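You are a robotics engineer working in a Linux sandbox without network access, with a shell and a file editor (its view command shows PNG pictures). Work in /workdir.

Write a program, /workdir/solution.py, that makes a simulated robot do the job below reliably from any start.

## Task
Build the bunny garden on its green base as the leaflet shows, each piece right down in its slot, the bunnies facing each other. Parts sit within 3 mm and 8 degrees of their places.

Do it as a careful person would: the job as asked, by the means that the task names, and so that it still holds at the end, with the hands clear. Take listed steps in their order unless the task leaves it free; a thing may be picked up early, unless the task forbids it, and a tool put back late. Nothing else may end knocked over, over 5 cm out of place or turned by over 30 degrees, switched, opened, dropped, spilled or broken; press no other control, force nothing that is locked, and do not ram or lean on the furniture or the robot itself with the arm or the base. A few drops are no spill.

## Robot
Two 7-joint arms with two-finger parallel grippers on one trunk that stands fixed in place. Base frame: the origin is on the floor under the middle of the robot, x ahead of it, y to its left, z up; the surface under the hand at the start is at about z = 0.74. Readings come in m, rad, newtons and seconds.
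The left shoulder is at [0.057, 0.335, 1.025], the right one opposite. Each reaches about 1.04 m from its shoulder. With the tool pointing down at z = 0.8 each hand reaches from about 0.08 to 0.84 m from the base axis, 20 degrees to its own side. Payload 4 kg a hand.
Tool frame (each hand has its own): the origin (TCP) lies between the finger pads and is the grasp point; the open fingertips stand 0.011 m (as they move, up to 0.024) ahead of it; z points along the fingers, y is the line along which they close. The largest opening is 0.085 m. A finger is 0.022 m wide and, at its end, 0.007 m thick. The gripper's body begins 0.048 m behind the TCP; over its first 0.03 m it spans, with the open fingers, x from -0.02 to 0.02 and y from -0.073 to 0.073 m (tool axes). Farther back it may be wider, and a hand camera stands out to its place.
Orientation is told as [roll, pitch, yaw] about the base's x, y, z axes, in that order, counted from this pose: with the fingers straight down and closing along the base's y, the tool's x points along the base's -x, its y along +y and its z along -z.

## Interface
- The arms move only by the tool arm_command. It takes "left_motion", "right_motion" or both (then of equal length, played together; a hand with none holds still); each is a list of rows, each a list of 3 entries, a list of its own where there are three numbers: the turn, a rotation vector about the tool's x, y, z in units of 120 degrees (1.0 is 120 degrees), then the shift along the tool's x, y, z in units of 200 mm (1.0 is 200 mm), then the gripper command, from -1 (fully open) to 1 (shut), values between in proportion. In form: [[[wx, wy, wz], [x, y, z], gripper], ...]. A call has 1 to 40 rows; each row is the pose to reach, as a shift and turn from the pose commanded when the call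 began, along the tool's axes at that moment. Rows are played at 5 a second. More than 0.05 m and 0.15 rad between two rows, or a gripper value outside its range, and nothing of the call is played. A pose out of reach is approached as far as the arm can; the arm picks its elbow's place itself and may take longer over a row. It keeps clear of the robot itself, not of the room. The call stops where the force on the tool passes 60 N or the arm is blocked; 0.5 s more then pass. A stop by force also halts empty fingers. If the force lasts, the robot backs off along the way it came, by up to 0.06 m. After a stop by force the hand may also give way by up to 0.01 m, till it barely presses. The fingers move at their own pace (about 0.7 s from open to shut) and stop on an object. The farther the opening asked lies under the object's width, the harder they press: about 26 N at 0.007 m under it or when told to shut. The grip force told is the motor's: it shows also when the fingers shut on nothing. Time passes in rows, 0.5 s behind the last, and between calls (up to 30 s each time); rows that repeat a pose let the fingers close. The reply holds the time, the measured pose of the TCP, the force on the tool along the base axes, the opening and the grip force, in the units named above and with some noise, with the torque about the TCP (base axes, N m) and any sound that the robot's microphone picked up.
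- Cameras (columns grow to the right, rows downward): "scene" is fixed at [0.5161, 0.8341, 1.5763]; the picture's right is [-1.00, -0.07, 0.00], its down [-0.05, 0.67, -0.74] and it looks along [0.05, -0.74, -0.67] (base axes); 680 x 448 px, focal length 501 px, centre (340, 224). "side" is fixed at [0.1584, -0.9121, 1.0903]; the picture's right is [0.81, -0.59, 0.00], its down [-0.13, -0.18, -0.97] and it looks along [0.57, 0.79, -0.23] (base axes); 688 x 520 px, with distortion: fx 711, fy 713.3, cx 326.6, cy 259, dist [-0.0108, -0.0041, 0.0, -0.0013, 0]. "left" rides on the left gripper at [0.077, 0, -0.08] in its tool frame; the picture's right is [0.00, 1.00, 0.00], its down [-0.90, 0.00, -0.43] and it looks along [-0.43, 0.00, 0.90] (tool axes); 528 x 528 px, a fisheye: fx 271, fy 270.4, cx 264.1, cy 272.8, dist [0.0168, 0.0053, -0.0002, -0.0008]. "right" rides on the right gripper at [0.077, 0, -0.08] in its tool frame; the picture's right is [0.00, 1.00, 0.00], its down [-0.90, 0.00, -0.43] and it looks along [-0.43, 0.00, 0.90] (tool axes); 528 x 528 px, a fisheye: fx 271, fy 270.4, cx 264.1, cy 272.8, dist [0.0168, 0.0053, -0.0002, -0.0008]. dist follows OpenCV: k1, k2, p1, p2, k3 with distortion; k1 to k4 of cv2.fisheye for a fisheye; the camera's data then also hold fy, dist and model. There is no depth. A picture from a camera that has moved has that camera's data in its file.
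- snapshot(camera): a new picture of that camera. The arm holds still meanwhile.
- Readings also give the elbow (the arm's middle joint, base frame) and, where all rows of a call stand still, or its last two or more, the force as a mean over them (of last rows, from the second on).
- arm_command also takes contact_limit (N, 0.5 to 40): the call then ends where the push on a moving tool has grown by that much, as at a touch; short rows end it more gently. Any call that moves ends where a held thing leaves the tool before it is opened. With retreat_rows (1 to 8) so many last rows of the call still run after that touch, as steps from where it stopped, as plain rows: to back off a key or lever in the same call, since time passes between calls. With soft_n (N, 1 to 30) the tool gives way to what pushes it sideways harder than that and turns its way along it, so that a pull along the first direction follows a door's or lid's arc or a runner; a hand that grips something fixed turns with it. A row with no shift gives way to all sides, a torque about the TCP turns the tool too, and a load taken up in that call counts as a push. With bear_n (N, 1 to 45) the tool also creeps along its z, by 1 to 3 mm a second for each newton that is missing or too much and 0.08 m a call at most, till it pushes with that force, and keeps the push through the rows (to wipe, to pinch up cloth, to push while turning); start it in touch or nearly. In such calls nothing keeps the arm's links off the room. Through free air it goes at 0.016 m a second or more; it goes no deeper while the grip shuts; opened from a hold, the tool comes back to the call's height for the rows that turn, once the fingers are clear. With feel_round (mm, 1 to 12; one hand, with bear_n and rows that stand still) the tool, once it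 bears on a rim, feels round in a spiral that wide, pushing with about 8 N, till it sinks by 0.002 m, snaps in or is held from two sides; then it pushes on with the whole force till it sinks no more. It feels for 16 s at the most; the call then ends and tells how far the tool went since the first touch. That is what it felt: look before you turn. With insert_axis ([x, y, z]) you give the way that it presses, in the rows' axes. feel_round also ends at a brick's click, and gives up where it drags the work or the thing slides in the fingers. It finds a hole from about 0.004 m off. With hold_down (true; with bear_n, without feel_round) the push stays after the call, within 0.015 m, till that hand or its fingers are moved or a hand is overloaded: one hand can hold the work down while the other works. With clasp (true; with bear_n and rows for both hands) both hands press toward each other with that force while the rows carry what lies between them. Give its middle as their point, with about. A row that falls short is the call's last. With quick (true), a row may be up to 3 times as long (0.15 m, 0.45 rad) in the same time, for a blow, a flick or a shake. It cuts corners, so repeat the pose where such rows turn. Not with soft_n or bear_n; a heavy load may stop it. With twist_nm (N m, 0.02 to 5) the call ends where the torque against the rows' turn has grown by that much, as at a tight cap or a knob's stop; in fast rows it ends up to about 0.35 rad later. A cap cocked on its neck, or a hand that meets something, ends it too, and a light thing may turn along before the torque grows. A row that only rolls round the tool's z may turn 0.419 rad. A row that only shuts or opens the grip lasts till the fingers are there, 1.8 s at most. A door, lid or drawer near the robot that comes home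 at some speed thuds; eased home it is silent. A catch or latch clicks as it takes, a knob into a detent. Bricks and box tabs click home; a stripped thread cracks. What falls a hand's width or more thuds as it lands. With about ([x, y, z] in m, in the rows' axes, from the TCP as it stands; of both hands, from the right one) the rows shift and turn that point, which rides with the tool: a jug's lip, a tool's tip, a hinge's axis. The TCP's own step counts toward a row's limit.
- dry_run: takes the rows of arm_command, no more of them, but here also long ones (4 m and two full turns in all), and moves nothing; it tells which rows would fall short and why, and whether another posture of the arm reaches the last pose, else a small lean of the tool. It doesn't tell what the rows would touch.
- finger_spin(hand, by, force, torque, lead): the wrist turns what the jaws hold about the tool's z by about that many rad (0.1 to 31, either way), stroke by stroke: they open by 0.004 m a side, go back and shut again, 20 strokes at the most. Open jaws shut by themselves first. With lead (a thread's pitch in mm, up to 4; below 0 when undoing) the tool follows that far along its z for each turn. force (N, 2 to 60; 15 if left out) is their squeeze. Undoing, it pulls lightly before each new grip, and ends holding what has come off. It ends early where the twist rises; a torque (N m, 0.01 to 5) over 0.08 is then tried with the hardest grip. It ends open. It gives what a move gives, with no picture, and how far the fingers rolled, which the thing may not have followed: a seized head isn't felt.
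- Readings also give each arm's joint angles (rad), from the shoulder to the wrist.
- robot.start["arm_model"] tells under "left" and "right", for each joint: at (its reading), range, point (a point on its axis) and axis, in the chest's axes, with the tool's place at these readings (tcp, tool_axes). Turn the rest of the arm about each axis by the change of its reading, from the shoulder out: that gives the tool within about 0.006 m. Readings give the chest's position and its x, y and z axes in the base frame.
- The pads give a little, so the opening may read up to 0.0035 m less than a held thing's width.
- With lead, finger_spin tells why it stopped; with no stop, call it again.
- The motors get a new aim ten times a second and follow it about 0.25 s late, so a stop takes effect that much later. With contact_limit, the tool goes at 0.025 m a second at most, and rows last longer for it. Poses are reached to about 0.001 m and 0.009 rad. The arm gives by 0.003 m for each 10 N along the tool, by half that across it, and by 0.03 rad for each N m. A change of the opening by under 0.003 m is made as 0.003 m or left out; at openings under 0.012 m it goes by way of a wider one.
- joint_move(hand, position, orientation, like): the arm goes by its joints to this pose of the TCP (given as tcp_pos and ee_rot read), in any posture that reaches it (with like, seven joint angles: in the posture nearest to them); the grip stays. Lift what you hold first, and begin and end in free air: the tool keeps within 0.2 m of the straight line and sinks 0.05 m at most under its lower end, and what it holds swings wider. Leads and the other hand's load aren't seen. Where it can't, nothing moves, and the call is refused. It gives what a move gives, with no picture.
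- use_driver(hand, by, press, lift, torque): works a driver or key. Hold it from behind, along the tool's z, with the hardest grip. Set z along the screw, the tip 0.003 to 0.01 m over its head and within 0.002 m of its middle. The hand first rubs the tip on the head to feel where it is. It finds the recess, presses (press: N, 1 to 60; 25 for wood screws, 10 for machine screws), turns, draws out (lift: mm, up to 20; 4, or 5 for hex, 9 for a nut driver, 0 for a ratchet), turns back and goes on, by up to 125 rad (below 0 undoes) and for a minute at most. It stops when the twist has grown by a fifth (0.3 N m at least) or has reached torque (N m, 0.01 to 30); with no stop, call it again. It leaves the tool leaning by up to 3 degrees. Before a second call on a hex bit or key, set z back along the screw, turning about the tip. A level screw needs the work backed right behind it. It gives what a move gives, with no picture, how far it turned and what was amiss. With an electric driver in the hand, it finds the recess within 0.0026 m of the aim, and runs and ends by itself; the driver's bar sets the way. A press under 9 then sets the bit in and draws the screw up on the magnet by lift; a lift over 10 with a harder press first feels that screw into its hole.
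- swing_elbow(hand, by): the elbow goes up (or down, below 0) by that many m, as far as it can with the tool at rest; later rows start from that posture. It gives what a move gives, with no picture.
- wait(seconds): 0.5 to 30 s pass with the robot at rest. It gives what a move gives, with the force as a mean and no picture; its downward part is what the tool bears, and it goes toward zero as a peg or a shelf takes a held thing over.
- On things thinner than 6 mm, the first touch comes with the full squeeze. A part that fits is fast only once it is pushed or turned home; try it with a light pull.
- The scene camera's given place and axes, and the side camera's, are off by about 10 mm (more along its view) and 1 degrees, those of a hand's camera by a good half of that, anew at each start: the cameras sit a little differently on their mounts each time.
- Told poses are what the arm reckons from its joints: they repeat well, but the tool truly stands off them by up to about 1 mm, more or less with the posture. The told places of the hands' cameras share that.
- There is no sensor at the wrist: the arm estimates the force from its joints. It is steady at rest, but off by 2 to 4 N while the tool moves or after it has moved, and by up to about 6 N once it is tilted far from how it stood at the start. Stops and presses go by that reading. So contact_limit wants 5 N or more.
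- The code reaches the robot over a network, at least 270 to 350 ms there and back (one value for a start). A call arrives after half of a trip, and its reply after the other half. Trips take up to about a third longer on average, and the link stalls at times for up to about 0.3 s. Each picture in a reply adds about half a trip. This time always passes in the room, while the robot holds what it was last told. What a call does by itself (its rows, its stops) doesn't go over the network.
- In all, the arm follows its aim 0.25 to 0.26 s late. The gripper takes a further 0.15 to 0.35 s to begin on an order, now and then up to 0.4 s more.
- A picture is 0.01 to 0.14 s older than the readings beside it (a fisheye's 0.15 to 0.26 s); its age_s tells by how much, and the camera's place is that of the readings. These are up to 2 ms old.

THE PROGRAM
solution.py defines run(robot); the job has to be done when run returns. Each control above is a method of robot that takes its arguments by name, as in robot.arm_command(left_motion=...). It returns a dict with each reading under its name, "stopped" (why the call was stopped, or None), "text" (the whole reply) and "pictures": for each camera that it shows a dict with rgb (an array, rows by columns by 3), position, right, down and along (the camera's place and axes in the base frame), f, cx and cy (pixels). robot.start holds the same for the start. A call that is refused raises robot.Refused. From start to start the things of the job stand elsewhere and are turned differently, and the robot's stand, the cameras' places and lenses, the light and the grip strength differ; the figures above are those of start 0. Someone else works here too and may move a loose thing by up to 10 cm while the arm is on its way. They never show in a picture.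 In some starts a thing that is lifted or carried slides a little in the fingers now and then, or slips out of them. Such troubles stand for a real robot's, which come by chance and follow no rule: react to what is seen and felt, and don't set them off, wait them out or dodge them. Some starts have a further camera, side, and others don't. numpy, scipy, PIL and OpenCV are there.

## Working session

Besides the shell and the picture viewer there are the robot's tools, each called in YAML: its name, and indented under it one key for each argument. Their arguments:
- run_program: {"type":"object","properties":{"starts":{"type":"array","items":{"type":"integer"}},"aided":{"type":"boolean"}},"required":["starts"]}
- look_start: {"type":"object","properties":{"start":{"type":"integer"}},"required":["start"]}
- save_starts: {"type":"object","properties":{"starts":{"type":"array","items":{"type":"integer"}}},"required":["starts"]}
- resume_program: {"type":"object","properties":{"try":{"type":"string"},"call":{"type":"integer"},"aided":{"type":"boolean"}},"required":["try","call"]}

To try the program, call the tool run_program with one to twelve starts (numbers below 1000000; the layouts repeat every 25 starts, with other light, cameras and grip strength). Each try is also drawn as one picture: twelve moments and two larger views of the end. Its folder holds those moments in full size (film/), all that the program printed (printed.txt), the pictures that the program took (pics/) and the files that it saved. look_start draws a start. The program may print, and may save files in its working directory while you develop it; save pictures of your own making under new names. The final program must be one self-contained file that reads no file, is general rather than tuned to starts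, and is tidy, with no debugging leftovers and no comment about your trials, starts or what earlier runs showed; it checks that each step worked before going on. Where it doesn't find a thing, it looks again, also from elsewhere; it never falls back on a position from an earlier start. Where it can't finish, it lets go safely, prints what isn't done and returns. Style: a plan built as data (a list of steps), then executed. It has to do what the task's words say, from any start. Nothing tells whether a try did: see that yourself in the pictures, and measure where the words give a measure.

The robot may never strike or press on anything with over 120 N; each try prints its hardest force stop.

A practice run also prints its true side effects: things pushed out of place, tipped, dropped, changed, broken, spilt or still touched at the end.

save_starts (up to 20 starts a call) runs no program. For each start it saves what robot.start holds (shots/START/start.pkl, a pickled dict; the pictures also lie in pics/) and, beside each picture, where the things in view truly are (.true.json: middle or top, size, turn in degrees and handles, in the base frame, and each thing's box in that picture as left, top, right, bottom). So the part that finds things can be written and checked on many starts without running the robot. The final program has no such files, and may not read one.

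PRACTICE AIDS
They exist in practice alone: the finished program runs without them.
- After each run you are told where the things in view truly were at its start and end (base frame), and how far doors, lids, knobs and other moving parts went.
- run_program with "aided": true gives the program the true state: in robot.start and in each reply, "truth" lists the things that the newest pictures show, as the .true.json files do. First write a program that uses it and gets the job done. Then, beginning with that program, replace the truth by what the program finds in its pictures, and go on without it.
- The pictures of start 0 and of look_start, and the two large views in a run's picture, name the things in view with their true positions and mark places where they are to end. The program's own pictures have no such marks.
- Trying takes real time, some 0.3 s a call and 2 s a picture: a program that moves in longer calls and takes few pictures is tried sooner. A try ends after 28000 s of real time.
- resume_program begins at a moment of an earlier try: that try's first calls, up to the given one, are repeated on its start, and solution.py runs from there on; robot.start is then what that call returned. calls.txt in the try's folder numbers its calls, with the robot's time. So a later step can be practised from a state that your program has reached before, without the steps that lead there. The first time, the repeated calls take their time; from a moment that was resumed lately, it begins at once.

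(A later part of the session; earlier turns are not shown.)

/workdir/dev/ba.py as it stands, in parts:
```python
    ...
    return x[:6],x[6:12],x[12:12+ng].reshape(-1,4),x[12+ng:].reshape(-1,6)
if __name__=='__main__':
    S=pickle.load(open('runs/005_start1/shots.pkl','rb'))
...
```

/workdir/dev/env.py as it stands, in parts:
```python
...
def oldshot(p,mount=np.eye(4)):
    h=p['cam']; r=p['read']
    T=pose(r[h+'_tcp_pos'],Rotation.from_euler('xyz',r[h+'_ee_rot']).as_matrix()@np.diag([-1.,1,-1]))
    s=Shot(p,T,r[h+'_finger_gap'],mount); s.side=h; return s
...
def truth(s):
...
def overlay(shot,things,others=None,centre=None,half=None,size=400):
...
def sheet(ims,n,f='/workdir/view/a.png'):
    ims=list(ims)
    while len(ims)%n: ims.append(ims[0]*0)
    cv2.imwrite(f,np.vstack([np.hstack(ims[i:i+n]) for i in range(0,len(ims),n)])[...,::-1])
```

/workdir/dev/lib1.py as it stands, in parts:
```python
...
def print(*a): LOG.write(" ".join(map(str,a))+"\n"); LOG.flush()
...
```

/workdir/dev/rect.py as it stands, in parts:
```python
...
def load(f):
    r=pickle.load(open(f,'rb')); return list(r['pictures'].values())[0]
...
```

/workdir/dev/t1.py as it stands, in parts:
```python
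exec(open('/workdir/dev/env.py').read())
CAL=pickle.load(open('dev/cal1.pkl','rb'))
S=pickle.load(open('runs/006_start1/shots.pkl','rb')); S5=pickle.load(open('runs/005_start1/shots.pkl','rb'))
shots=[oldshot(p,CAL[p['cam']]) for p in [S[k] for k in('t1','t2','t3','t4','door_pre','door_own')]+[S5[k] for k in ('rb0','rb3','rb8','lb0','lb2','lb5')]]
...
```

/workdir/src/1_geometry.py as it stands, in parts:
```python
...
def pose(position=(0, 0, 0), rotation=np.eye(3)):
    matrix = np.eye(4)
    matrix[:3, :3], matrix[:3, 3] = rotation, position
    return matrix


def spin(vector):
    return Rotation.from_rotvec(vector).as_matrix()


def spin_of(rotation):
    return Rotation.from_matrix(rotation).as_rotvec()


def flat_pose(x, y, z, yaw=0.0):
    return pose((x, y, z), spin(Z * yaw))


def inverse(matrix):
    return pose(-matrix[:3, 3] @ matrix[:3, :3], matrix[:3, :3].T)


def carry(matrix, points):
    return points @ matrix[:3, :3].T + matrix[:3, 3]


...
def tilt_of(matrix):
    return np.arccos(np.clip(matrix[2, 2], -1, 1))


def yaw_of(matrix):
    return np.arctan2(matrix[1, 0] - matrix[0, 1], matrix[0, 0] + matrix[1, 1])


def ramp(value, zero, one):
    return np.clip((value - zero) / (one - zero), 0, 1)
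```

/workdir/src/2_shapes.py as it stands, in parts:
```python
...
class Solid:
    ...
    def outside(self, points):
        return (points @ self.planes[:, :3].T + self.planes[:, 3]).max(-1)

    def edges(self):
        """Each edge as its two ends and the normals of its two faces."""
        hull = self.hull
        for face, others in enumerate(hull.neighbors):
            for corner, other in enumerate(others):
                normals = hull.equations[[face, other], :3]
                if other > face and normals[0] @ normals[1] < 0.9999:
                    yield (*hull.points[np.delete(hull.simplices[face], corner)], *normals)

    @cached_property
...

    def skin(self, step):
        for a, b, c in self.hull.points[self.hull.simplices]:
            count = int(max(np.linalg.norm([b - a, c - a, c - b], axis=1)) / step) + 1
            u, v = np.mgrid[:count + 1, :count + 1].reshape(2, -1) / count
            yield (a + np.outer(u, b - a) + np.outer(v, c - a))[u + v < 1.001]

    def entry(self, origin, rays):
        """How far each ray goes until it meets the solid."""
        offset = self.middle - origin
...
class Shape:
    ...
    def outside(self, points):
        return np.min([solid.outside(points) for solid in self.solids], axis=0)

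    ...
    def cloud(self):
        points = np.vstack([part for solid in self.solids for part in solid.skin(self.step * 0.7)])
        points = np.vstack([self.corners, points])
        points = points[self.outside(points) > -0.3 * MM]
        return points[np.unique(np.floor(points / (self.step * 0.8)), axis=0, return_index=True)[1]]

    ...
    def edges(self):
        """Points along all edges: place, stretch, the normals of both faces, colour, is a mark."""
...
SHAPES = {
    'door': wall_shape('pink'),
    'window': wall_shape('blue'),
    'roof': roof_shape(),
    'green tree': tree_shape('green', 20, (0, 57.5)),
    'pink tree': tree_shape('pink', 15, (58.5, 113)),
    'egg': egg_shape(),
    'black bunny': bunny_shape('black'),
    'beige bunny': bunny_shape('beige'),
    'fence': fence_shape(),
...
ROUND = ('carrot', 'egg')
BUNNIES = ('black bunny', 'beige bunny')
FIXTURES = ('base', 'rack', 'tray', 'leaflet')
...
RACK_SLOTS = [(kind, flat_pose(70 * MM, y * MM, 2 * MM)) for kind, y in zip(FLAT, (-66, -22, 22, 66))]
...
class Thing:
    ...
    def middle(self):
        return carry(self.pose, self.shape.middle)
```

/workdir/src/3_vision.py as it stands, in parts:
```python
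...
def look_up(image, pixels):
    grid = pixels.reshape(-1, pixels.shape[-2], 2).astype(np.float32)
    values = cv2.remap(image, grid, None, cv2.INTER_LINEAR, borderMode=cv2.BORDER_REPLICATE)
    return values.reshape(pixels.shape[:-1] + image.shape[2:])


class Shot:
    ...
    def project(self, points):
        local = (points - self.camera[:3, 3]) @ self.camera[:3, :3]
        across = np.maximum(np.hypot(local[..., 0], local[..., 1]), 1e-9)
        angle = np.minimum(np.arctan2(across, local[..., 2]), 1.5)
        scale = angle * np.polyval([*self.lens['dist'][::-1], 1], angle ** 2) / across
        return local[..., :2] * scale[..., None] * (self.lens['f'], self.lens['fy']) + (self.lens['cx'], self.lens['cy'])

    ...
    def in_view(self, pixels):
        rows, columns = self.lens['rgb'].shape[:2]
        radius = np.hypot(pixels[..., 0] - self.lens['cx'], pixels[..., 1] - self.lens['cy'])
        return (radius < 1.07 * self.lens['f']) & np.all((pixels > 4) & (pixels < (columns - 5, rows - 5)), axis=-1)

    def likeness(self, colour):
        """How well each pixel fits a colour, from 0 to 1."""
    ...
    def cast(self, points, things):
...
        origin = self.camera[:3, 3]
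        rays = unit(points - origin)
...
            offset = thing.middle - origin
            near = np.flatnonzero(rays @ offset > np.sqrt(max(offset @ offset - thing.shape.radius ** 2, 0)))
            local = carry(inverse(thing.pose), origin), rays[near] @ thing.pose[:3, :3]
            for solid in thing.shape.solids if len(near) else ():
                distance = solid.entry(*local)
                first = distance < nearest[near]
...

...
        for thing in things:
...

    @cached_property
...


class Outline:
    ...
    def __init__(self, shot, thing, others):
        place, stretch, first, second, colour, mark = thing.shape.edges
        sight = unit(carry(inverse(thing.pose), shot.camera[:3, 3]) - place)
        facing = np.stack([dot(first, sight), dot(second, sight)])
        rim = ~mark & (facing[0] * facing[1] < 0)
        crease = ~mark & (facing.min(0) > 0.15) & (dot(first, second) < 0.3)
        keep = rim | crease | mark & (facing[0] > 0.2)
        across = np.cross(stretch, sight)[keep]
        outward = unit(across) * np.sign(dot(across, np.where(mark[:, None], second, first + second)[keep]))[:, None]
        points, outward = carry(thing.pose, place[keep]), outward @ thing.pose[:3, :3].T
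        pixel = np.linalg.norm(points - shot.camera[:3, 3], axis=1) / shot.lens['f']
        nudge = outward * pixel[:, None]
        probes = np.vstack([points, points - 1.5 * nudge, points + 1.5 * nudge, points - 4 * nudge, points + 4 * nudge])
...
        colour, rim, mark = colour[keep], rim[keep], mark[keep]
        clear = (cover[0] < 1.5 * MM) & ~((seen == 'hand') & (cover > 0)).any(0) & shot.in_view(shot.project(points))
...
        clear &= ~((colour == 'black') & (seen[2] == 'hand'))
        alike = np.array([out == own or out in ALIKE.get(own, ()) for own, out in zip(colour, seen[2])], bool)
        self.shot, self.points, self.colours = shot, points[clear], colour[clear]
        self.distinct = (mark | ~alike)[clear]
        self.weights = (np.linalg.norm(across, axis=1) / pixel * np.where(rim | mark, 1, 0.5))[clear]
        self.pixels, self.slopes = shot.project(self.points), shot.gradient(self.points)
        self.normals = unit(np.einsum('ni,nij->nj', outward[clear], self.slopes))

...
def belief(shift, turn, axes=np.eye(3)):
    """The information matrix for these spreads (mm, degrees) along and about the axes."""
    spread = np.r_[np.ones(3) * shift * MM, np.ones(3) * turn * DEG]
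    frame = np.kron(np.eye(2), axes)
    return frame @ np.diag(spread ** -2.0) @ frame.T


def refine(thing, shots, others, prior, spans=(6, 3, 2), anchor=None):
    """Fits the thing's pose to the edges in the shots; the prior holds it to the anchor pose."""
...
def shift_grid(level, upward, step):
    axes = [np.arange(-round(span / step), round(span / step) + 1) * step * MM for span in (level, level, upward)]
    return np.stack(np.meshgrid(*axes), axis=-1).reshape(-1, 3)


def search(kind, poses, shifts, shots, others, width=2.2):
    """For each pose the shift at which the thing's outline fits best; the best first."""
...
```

View /workdir/view/a.png

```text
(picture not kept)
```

```bash
cd /workdir; python3 - <<'E'
s=open('src/3_vision.py').read()
s=s.replace('''        """Along the line of sight to each point: how much nearer the first thing is, and its colour."""''','''        """Along the line of sight to each point: how much nearer the first thing is, its colour and its index."""''')
s=s.replace('''        nearest, colours = np.full(len(rays), 9.0), np.full(len(rays), 'table', 'U6')
        for thing in things:''','''        nearest, colours, owners = np.full(len(rays), 9.0), np.full(len(rays), 'table', 'U6'), np.full(len(rays), -1)
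        for index, thing in enumerate(things):''')
s=s.replace('''                nearest[near[first]], colours[near[first]] = distance[first], solid.colour
        return np.linalg.norm(points - origin, axis=1) - nearest, colours
''','''                hit = near[first]
                nearest[hit], colours[hit], owners[hit] = distance[first], solid.colour, index
        return np.linalg.norm(points - origin, axis=1) - nearest, colours, owners
''')
s=s.replace("cover, seen = (part.reshape(5, -1) for part in shot.cast(probes, [shot.hand, thing, *others]))","cover, seen, owner = (part.reshape(5, -1) for part in shot.cast(probes, [thing, shot.hand, *others]))")
s=s.replace("clear &= mark | (seen[1] == colour) & ~(rim & (seen[2] == colour) & (cover[2] > -4 * MM))","clear &= mark | (owner[1] == 0) & (seen[1] == colour) & ~(rim & (owner[2] == 0) & (seen[2] == colour))")
s=s.replace('''    def sees(self, points, others=()):
        return self.in_view(self.project(points)) & (self.cast(points, [self.hand, *others])[0] < 2 * MM)
''','''    def cover(self, things):
        """The pixels that these things take up."""
        mask = np.zeros(self.image.shape[:2], np.uint8)
        for thing in things:
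            for solid in thing.shape.solids:
                pixels = self.project(carry(thing.pose, solid.wires)).round().astype(np.int32)
                cv2.fillConvexPoly(mask, cv2.convexHull(pixels), 1)
        return cv2.dilate(mask, np.ones((7, 7), np.uint8))

    @cached_property
    def unblocked(self):
        pixels = np.indices(self.image.shape[:2])[::-1].transpose(1, 2, 0)
        return (self.in_view(pixels) & (self.cover([self.hand]) == 0)).astype(np.float32)
''')
open('src/3_vision.py','w').write(s)
s=open('src/2_shapes.py').read()
s=s.replace('''    def skin(self, step):''','''    @cached_property
    def wires(self):
        """The corners, and points along the long edges."""
        lines = [np.linspace(a, b, int(np.linalg.norm(b - a) / (8 * MM)) + 2)[1:-1] for a, b, *_ in self.edges()]
        return np.vstack([self.corners, *lines])

    def skin(self, step):''')
open('src/2_shapes.py','w').write(s)
E
cat > src/4_scene.py <<'E'

# ---------------------------------------------------------------- finding things

CELL = 4 * MM
GRID = np.stack(np.meshgrid(np.arange(0.38, 1.08, CELL), np.arange(-0.72, 0.72, CELL), indexing='ij'), axis=-1)
MAIN_COLOUR = {kind: shape.solids[0].colour for kind, shape in SHAPES.items()}
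LOOSE, ON_BOARD, UPRIGHT = belief(6, 12), belief((4, 4, 1), (0.15, 0.15, 3)), belief((3, 3, 0.5), (0.7, 0.7, 5))
FOUND = 0.3


def top_view(shots, height, values):
    """A value per pixel, averaged over the shots on a level plane, and the number of shots that see each cell."""
    points = np.dstack([GRID, np.full(GRID.shape[:2], height)])
    total = count = 0
    for shot, value in zip(shots, values):
        pixels = shot.project(points)
        seen = look_up(shot.unblocked, pixels)
        total, count = total + seen * look_up(value, pixels), count + seen
    return total / (count + 0.2), count


def peaks(scores, count, spacing):
    """The cells of the highest scores that lie apart from each other."""
    rows, columns = np.nonzero((scores == ndimage.maximum_filter(scores, int(spacing / CELL))) & (scores > 0))
    order = np.argsort(-scores[rows, columns])[:count]
    return list(zip(rows[order], columns[order]))


def match_oblong(view, inner, outer, yaws, count):
    """Places and yaws at which the view is high in an inner rectangle and low in the rest of an outer one."""
    cells = np.stack(np.meshgrid(*[np.arange(-62, 63) * CELL / MM] * 2, indexing='ij'), axis=-1)
    scores = []
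    for yaw in yaws:
        local = cells @ spin(Z * yaw)[:2, :2]
        within, around = (np.all(np.abs(local - box[:2]) < np.array(box[2:]) / 2, axis=-1) for box in (inner, outer))
        around &= ~within
        kernel = within / within.sum() - around / around.sum()
        scores.append(cv2.filter2D(view, -1, kernel, borderType=cv2.BORDER_CONSTANT))
    best = np.argmax(scores, axis=0)
    return [flat_pose(*GRID[cell], TABLE_Z, yaws[best[cell]]) for cell in peaks(np.max(scores, axis=0), count, 0.15)]


def find_fixture(kind, shots, others, guesses=1):
    """The best fit of a board or of the leaflet."""
    colour = MAIN_COLOUR[kind]
    values = [shot.likeness(colour) for shot in shots]
    if kind == 'leaflet':
        view, _ = top_view(shots, TABLE_Z, values)
        starts = match_oblong(view, (8, 0, 16, 420), (0, 0, 32, 470), np.arange(-40, 41, 2) * DEG, 3)
    else:
        size = np.ptp(SHAPES[kind].solids[0].corners, axis=0) / MM
        view, _ = top_view(shots, SHAPES[kind].solids[0].corners[:, 2].max() + TABLE_Z, values)
        starts = match_oblong(view, (0, 0, *size[:2]), (0, 0, *size[:2] + 24), np.arange(0, 180, 3) * DEG, guesses)
    if kind == 'base':
        starts += [start @ flat_pose(0, 0, 0, np.pi) for start in starts]
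    ranked = search(kind, starts, shift_grid(10, 0, 2.5), shots, others, width=3)
    fits = [refine(Thing(kind, start), shots, others, ON_BOARD, spans=(8, 4, 2)) for _, start in ranked]
    return max(fits, key=lambda fit: fit.support * fit.length / (fit.length + 300), default=None)


def calibrate(shots, base):
    """The camera's mount, from views of the base; None if too few of them show it."""
    mount, level = np.eye(4), base.pose
    posture = np.linalg.inv(belief(0.35, 0.08))

    def as_pose(values):
        return pose(values[:3], spin(values[3:]))

    for attempt in range(3):
        views = []
        for shot in shots:
            shot.camera, start = shot.told @ mount, level
            if attempt == 0:
                start = search('base', [level], shift_grid(21, 18, 3), [shot], [], width=2.5)[0][1]
            fit = refine(Thing('base', start), [shot], [], belief(10, 2), spans=(6, 4, 2, 2) if attempt < 2 else (2, 2))
            if fit.support > 0.4 and fit.length > 700:
                weight = np.linalg.cholesky(np.linalg.inv(np.linalg.inv(fit.information) + posture)).T
                views.append((shot.told, inverse(shot.camera) @ fit.pose, weight))
        if len(views) < 3:
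            return None

        def misfit(values):
            seat = level @ as_pose(values[6:])
            parts = [values[:3] / (8 * MM), values[3:6] / DEG, [(seat[2, 3] - TABLE_Z) / (0.3 * MM)], seat[:2, 2] / (0.1 * DEG)]
            for told, seen, weight in views:
                placed = told @ as_pose(values[:6]) @ seen
                parts.append(weight @ np.r_[placed[:3, 3] - seat[:3, 3], spin_of(placed[:3, :3] @ seat[:3, :3].T)])
            return np.concatenate(parts)

        values = least_squares(misfit, np.zeros(12), x_scale=MM, loss='soft_l1', f_scale=2).x
        mount, level = as_pose(values[:6]), level @ as_pose(values[6:])
    for shot in shots:
        shot.camera = shot.told @ mount
    return mount


def resting_turns(kind):
    """Ways in which a piece may stand or lie, and for each the yaws that look different."""
    half, full = np.arange(0, 180, 15), np.arange(0, 360, 20)
    if kind in ROUND:
        ways = [(Z * 0, [0]), (Y * 90, full)]
    elif kind in BUNNIES:
        ways = [(axis, full) for axis in (Z * 0, X * 103, X * -103, X * 70, X * -70, Y * 100, Y * -95)]
    elif kind == 'roof':
        ways = [(Z * 0, half), (X * 90, full), (Y * 132, full)]
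    else:
        ways = [(Z * 0, half), (X * 90, full), (X * 70, full)]
    return [spin(Z * yaw * DEG) @ spin(axis * DEG) for axis, yaws in ways for yaw in yaws]


def support_height(point, things):
    """The height of the table or the board under a point."""
    height = TABLE_Z
    for thing in things:
        if thing.kind in ('base', 'rack', 'tray'):
            local = carry(inverse(thing.pose), point)
            for solid in thing.shape.solids:
                if solid.outside(np.r_[local[:2], solid.middle[2]]) < 0:
                    height = max(height, TABLE_Z + solid.corners[:, 2].max())
    return height


def nearest_shots(shots, point, count):
    seeing = [shot for shot in shots if look_up(shot.unblocked, shot.project(point[None]))[0] > 0.5]
    return sorted(seeing, key=lambda shot: np.linalg.norm(shot.camera[:3, 3] - point))[:count]


def standing_out(shot, colour):
    """Where a picture has the colour; beige counts only where it is redder or darker than the boards."""
    if colour != 'beige':
        return shot.likeness(colour)
    wood = shot.likeness('wood') * shot.unblocked * (shot.image[..., 0] > 1)
    shades = np.dstack([shot.image[..., 0], shot.image[..., 1] / (shot.image[..., 0] + 1e-3)])
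    around = cv2.blur(shades * wood[..., None], (61, 61)) / (cv2.blur(wood, (61, 61))[..., None] + 1e-3)
    darker, redder = ramp(shades[..., 0] / (around[..., 0] + 1e-3), 0.93, 0.8), ramp(around[..., 1] - shades[..., 1], 0.01, 0.035)
    return (shot.likeness('beige') * np.maximum(redder, 0.5 * darker)).astype(np.float32)


def colour_spots(kind, shots, things, count):
    """Points at which the shots agree on the piece's colour, and that no known thing accounts for."""
    colour = MAIN_COLOUR[kind]
    same = [t for t in things if t.kind == 'leaflet' or t.kind not in FIXTURES and MAIN_COLOUR[t.kind] in (colour, 'orange')]
    values = [standing_out(shot, colour) * (1 - shot.cover(same)) for shot in shots]
    heights = TABLE_Z + np.array([6, 18, 30, 42, 54]) * MM
    views = [ndimage.gaussian_filter(top_view(shots, height, values)[0], 1.2) for height in heights]
    table = ndimage.maximum_filter(top_view(shots, TABLE_Z, [shot.likeness('table') for shot in shots])[0], 61) > 0.7
    boards = ndimage.uniform_filter(top_view(shots, TABLE_Z, [shot.likeness('wood') for shot in shots])[0], 75) < 0.62
    scores = np.max(views, axis=0) * table * boards
    return [np.r_[GRID[cell], heights[np.argmax(views, axis=0)[cell]]] for cell in peaks(scores, count, 0.04) if scores[cell] > 0.12]


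def settle(kind, fit, shots, things):
    """Fits a piece again as standing level on its support, where it nearly does."""
    foot = fit.pose[:3, 3] + SHAPES[kind].corners[:, 2].min() * Z
    rise = support_height(foot, things) - foot[2]
    if kind == 'roof' or tilt_of(fit.pose) > 7 * DEG or abs(rise) > 2.5 * MM:
        return fit
    level = flat_pose(*fit.pose[:2, 3], fit.pose[2, 3] + rise, yaw_of(fit.pose))
    return refine(Thing(kind, level), shots, things, UPRIGHT, spans=(3, 2))


def fit_piece(kind, spot, shots, things):
    """The best fit of a piece whose colour was seen at a spot."""
    shots, shape = nearest_shots(shots, spot, 4), SHAPES[kind]
    others = [thing for thing in things if np.linalg.norm(thing.middle - spot) < thing.shape.radius + 0.1]
    heart = shape.cloud[shape.solids[0].outside(shape.cloud) < MM].mean(0) if kind in ROUND + BUNNIES else shape.middle
    starts = []
    for rotation in resting_turns(kind):
        position = spot - rotation @ heart
        position[2] = support_height(spot, things) - (shape.corners @ rotation[2]).min() - 2 * MM
        starts.append(pose(position, rotation))
    ranked = search(kind, starts, shift_grid(9 if kind in ROUND + BUNNIES else 21, 6, 3), shots[:3], others)
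    fits = [refine(Thing(kind, start), shots, others, LOOSE, spans=(5, 3, 2)) for _, start in ranked[:6]]
    return settle(kind, max(fits, key=lambda fit: fit.support * fit.length / (fit.length + 60)), shots, others)


def find_pieces(kind, count, shots, things):
    """Up to so many pieces of a kind that are not among the known things."""
    found = []
    for spot in colour_spots(kind, shots, things, count + 4):
        if len(found) < count and all(np.linalg.norm(piece.middle - spot) > 15 * MM for piece in found):
            fit = fit_piece(kind, spot, shots, things + found)
            piece = Thing(kind, fit.pose)
            alone = all(np.linalg.norm(piece.middle - other.middle) > 10 * MM for other in things + found)
            if fit.support > FOUND and fit.length > 100 and alone:
                found.append(piece)
    return found


def find_racked(rack, shots, things):
    """Turns the rack the way in which its pieces fit, and gives those that stand in it."""
    ways = []
    for way in (rack.pose, rack.pose @ flat_pose(0, 0, 0, np.pi)):
        rack.pose = way
        pieces = [Thing(kind, way @ slot) for kind, slot in RACK_SLOTS]
        fits = [refine(piece, nearest_shots(shots, piece.middle, 4), things + pieces,
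                       belief((0.7, 0.7, 0.5), (3, 0.5, 0.7), way[:3, :3]), spans=(3, 2)) for piece in pieces]
        ways.append((sum(fit.support for fit in fits), way,
                     [Thing(piece.kind, fit.pose) for piece, fit in zip(pieces, fits) if fit.support > FOUND * 0.7]))
    _, rack.pose, pieces = max(ways, key=lambda entry: entry[0])
    return pieces

E
cat > dev/t2.py <<'E'
exec(open('/workdir/dev/env.py').read())
import re
def scene(shots,s,verbose=True):
    T=truth(s); t0=time.time(); things=[]
    def report(t,f=None):
        c=[u for u in T if u.kind==t.kind]; extra='' if f is None else 'sup %.2f len %d'%(f.support,f.length)
        if c:
            u=min(c,key=lambda u:np.linalg.norm(u.middle-t.middle)); per=360 if t.kind in BUNNIES+('base',) else 180
            dy=((yaw_of(t.pose)-yaw_of(u.pose))/DEG+per/2)%per-per/2 if t.kind not in ROUND and u.tilt<20 else 0
            print('  %-11s'%t.kind,np.round((t.middle-u.middle)/MM,1),'dyaw %.1f tilt %.0f/%d'%(dy,tilt_of(t.pose)/DEG,u.tilt),extra,'%.0fs'%(time.time()-t0))
        else: print('  %-11s'%t.kind,t.pose[:3,3],'yaw %.0f tilt %.0f'%(yaw_of(t.pose)/DEG,tilt_of(t.pose)/DEG),extra,'%.0fs'%(time.time()-t0))
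    for h in ('right','left'):
        own=[x for x in shots if x.side==h]; f=find_fixture('base',own,[]); m=calibrate(own,Thing('base',f.pose))
        print(' ',h,round(f.support,2),None if m is None else (np.round(m[:3,3]/MM,1),np.round(spin_of(m[:3,:3])*1000,1)),'%.0fs'%(time.time()-t0))
    for k in FIXTURES:
        f=find_fixture(k,shots,things,1 if k=='base' else 3); things.append(Thing(k,f.pose)); report(things[-1],f)
    r=find_racked(things[1],shots,things); things+=r
    print('  racked',len(r),np.round([np.linalg.norm(t.middle-min([u for u in T if u.kind==t.kind],key=lambda u:np.linalg.norm(u.middle-t.middle)).middle)/MM for t in r],1),'%.0fs'%(time.time()-t0))
    for k,n in (('roof',1),('carrot',4),('egg',1),('black bunny',1),('beige bunny',1)):
        r=find_pieces(k,n,shots,things); things+=r
        if len(r)<n: print('  MISSING',k)
        for t in r: report(t,refine(t,nearest_shots(shots,t.middle,4),things,LOOSE,(2,)))
    return things
if __name__=='__main__':
  ims=[]
  for d in sys.argv[1:]:
    s=int(re.search(r'start(\d+)',d).group(1)); print(s)
    shots=[oldshot(p) for p in pickle.load(open(d+'/shots.pkl','rb')).values()]
    th=scene(shots,s); ims+=[overlay(shots[i],th,size=528) for i in (2,6,9)]
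  sheet(ims,3)
E
python3 dev/t2.py runs/008_start2 runs/008_start5
```

```text
2
  right 0.46 (array([3. , 0.3, 6.9]), array([ 3.7, -6.8, -1.1])) 3s
  left 0.14 None 5s
  base        [ 1.  -1.7  0.1] dyaw 0.1 tilt 0/0 sup 0.49 len 24917 5s
  rack        [ 0.615 -0.293  0.74 ] yaw 87 tilt 0 sup 0.42 len 5416 6s
  tray        [ 0.615 -0.278  0.74 ] yaw 87 tilt 0 sup 0.56 len 5030 7s
  leaflet     [0.807 0.018 0.745] yaw 0 tilt 0 sup 0.53 len 4642 7s
  racked 0 [] 8s
  roof        [-1.  -1.7  0.3] dyaw -0.4 tilt 6/6 sup 0.79 len 1463 11s
  carrot      [-0.5 -0.7  0.3] dyaw 0.0 tilt 0/0 sup 0.66 len 396 13s
  carrot      [-0.8 -1.2 -0.2] dyaw 0.0 tilt 3/0 sup 0.54 len 303 13s
  carrot      [-1.3 -1.   0.1] dyaw 0.0 tilt 3/0 sup 0.69 len 288 13s
  carrot      [-0.5 -1.4  0.2] dyaw 0.0 tilt 3/0 sup 0.71 len 277 13s
  egg         [ 0.526 -0.351  0.749] yaw -0 tilt 0 sup 0.64 len 412 13s
  MISSING black bunny
  beige bunny [ 0.1 -1.  -0.2] dyaw -176.8 tilt 0/0 sup 0.51 len 840 25s
5
  right 0.37 (array([-0.1, -1.2, -1.5]), array([-11.3,   6.9,   3.2])) 2s
  left 0.11 (array([-5.2,  3.5, 10.2]), array([ 2.4, -6. , 14.6])) 5s
  base        [-0.5  0.2 -0.2] dyaw 0.4 tilt 0/0 sup 0.70 len 26030 6s
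  rack        [0.7   0.282 0.74 ] yaw 88 tilt 0 sup 0.65 len 5518 6s
  tray        [0.7   0.267 0.74 ] yaw 88 tilt 0 sup 0.76 len 1742 7s
  leaflet     [ 0.885 -0.027  0.744] yaw 4 tilt 0 sup 0.86 len 3458 7s
  racked 8 [1.4 0.9 1.5 1.3 2.  1.3 1.9 1.6] 8s
  roof        [-0.3  2.4 -0.2] dyaw 4.0 tilt 1/0 sup 0.47 len 1493 12s
  carrot      [ 0.5 -0.1  0.3] dyaw 0.0 tilt 0/0 sup 0.75 len 295 13s
  carrot      [ 1.9 -1.3 -3.2] dyaw 0.0 tilt 2/0 sup 0.70 len 395 13s
  carrot      [-0.   0.5  0.3] dyaw 0.0 tilt 0/0 sup 0.65 len 367 13s
  carrot      [0.2 0.9 0.2] dyaw 0.0 tilt 0/0 sup 0.57 len 349 13s
  egg         [ 0.65  -0.307  0.749] yaw 2 tilt 1 sup 0.63 len 384 14s
  black bunny [ 1.2  1.1 -0.3] dyaw 0.2 tilt 2/0 sup 0.32 len 884 17s
  MISSING beige bunny
```

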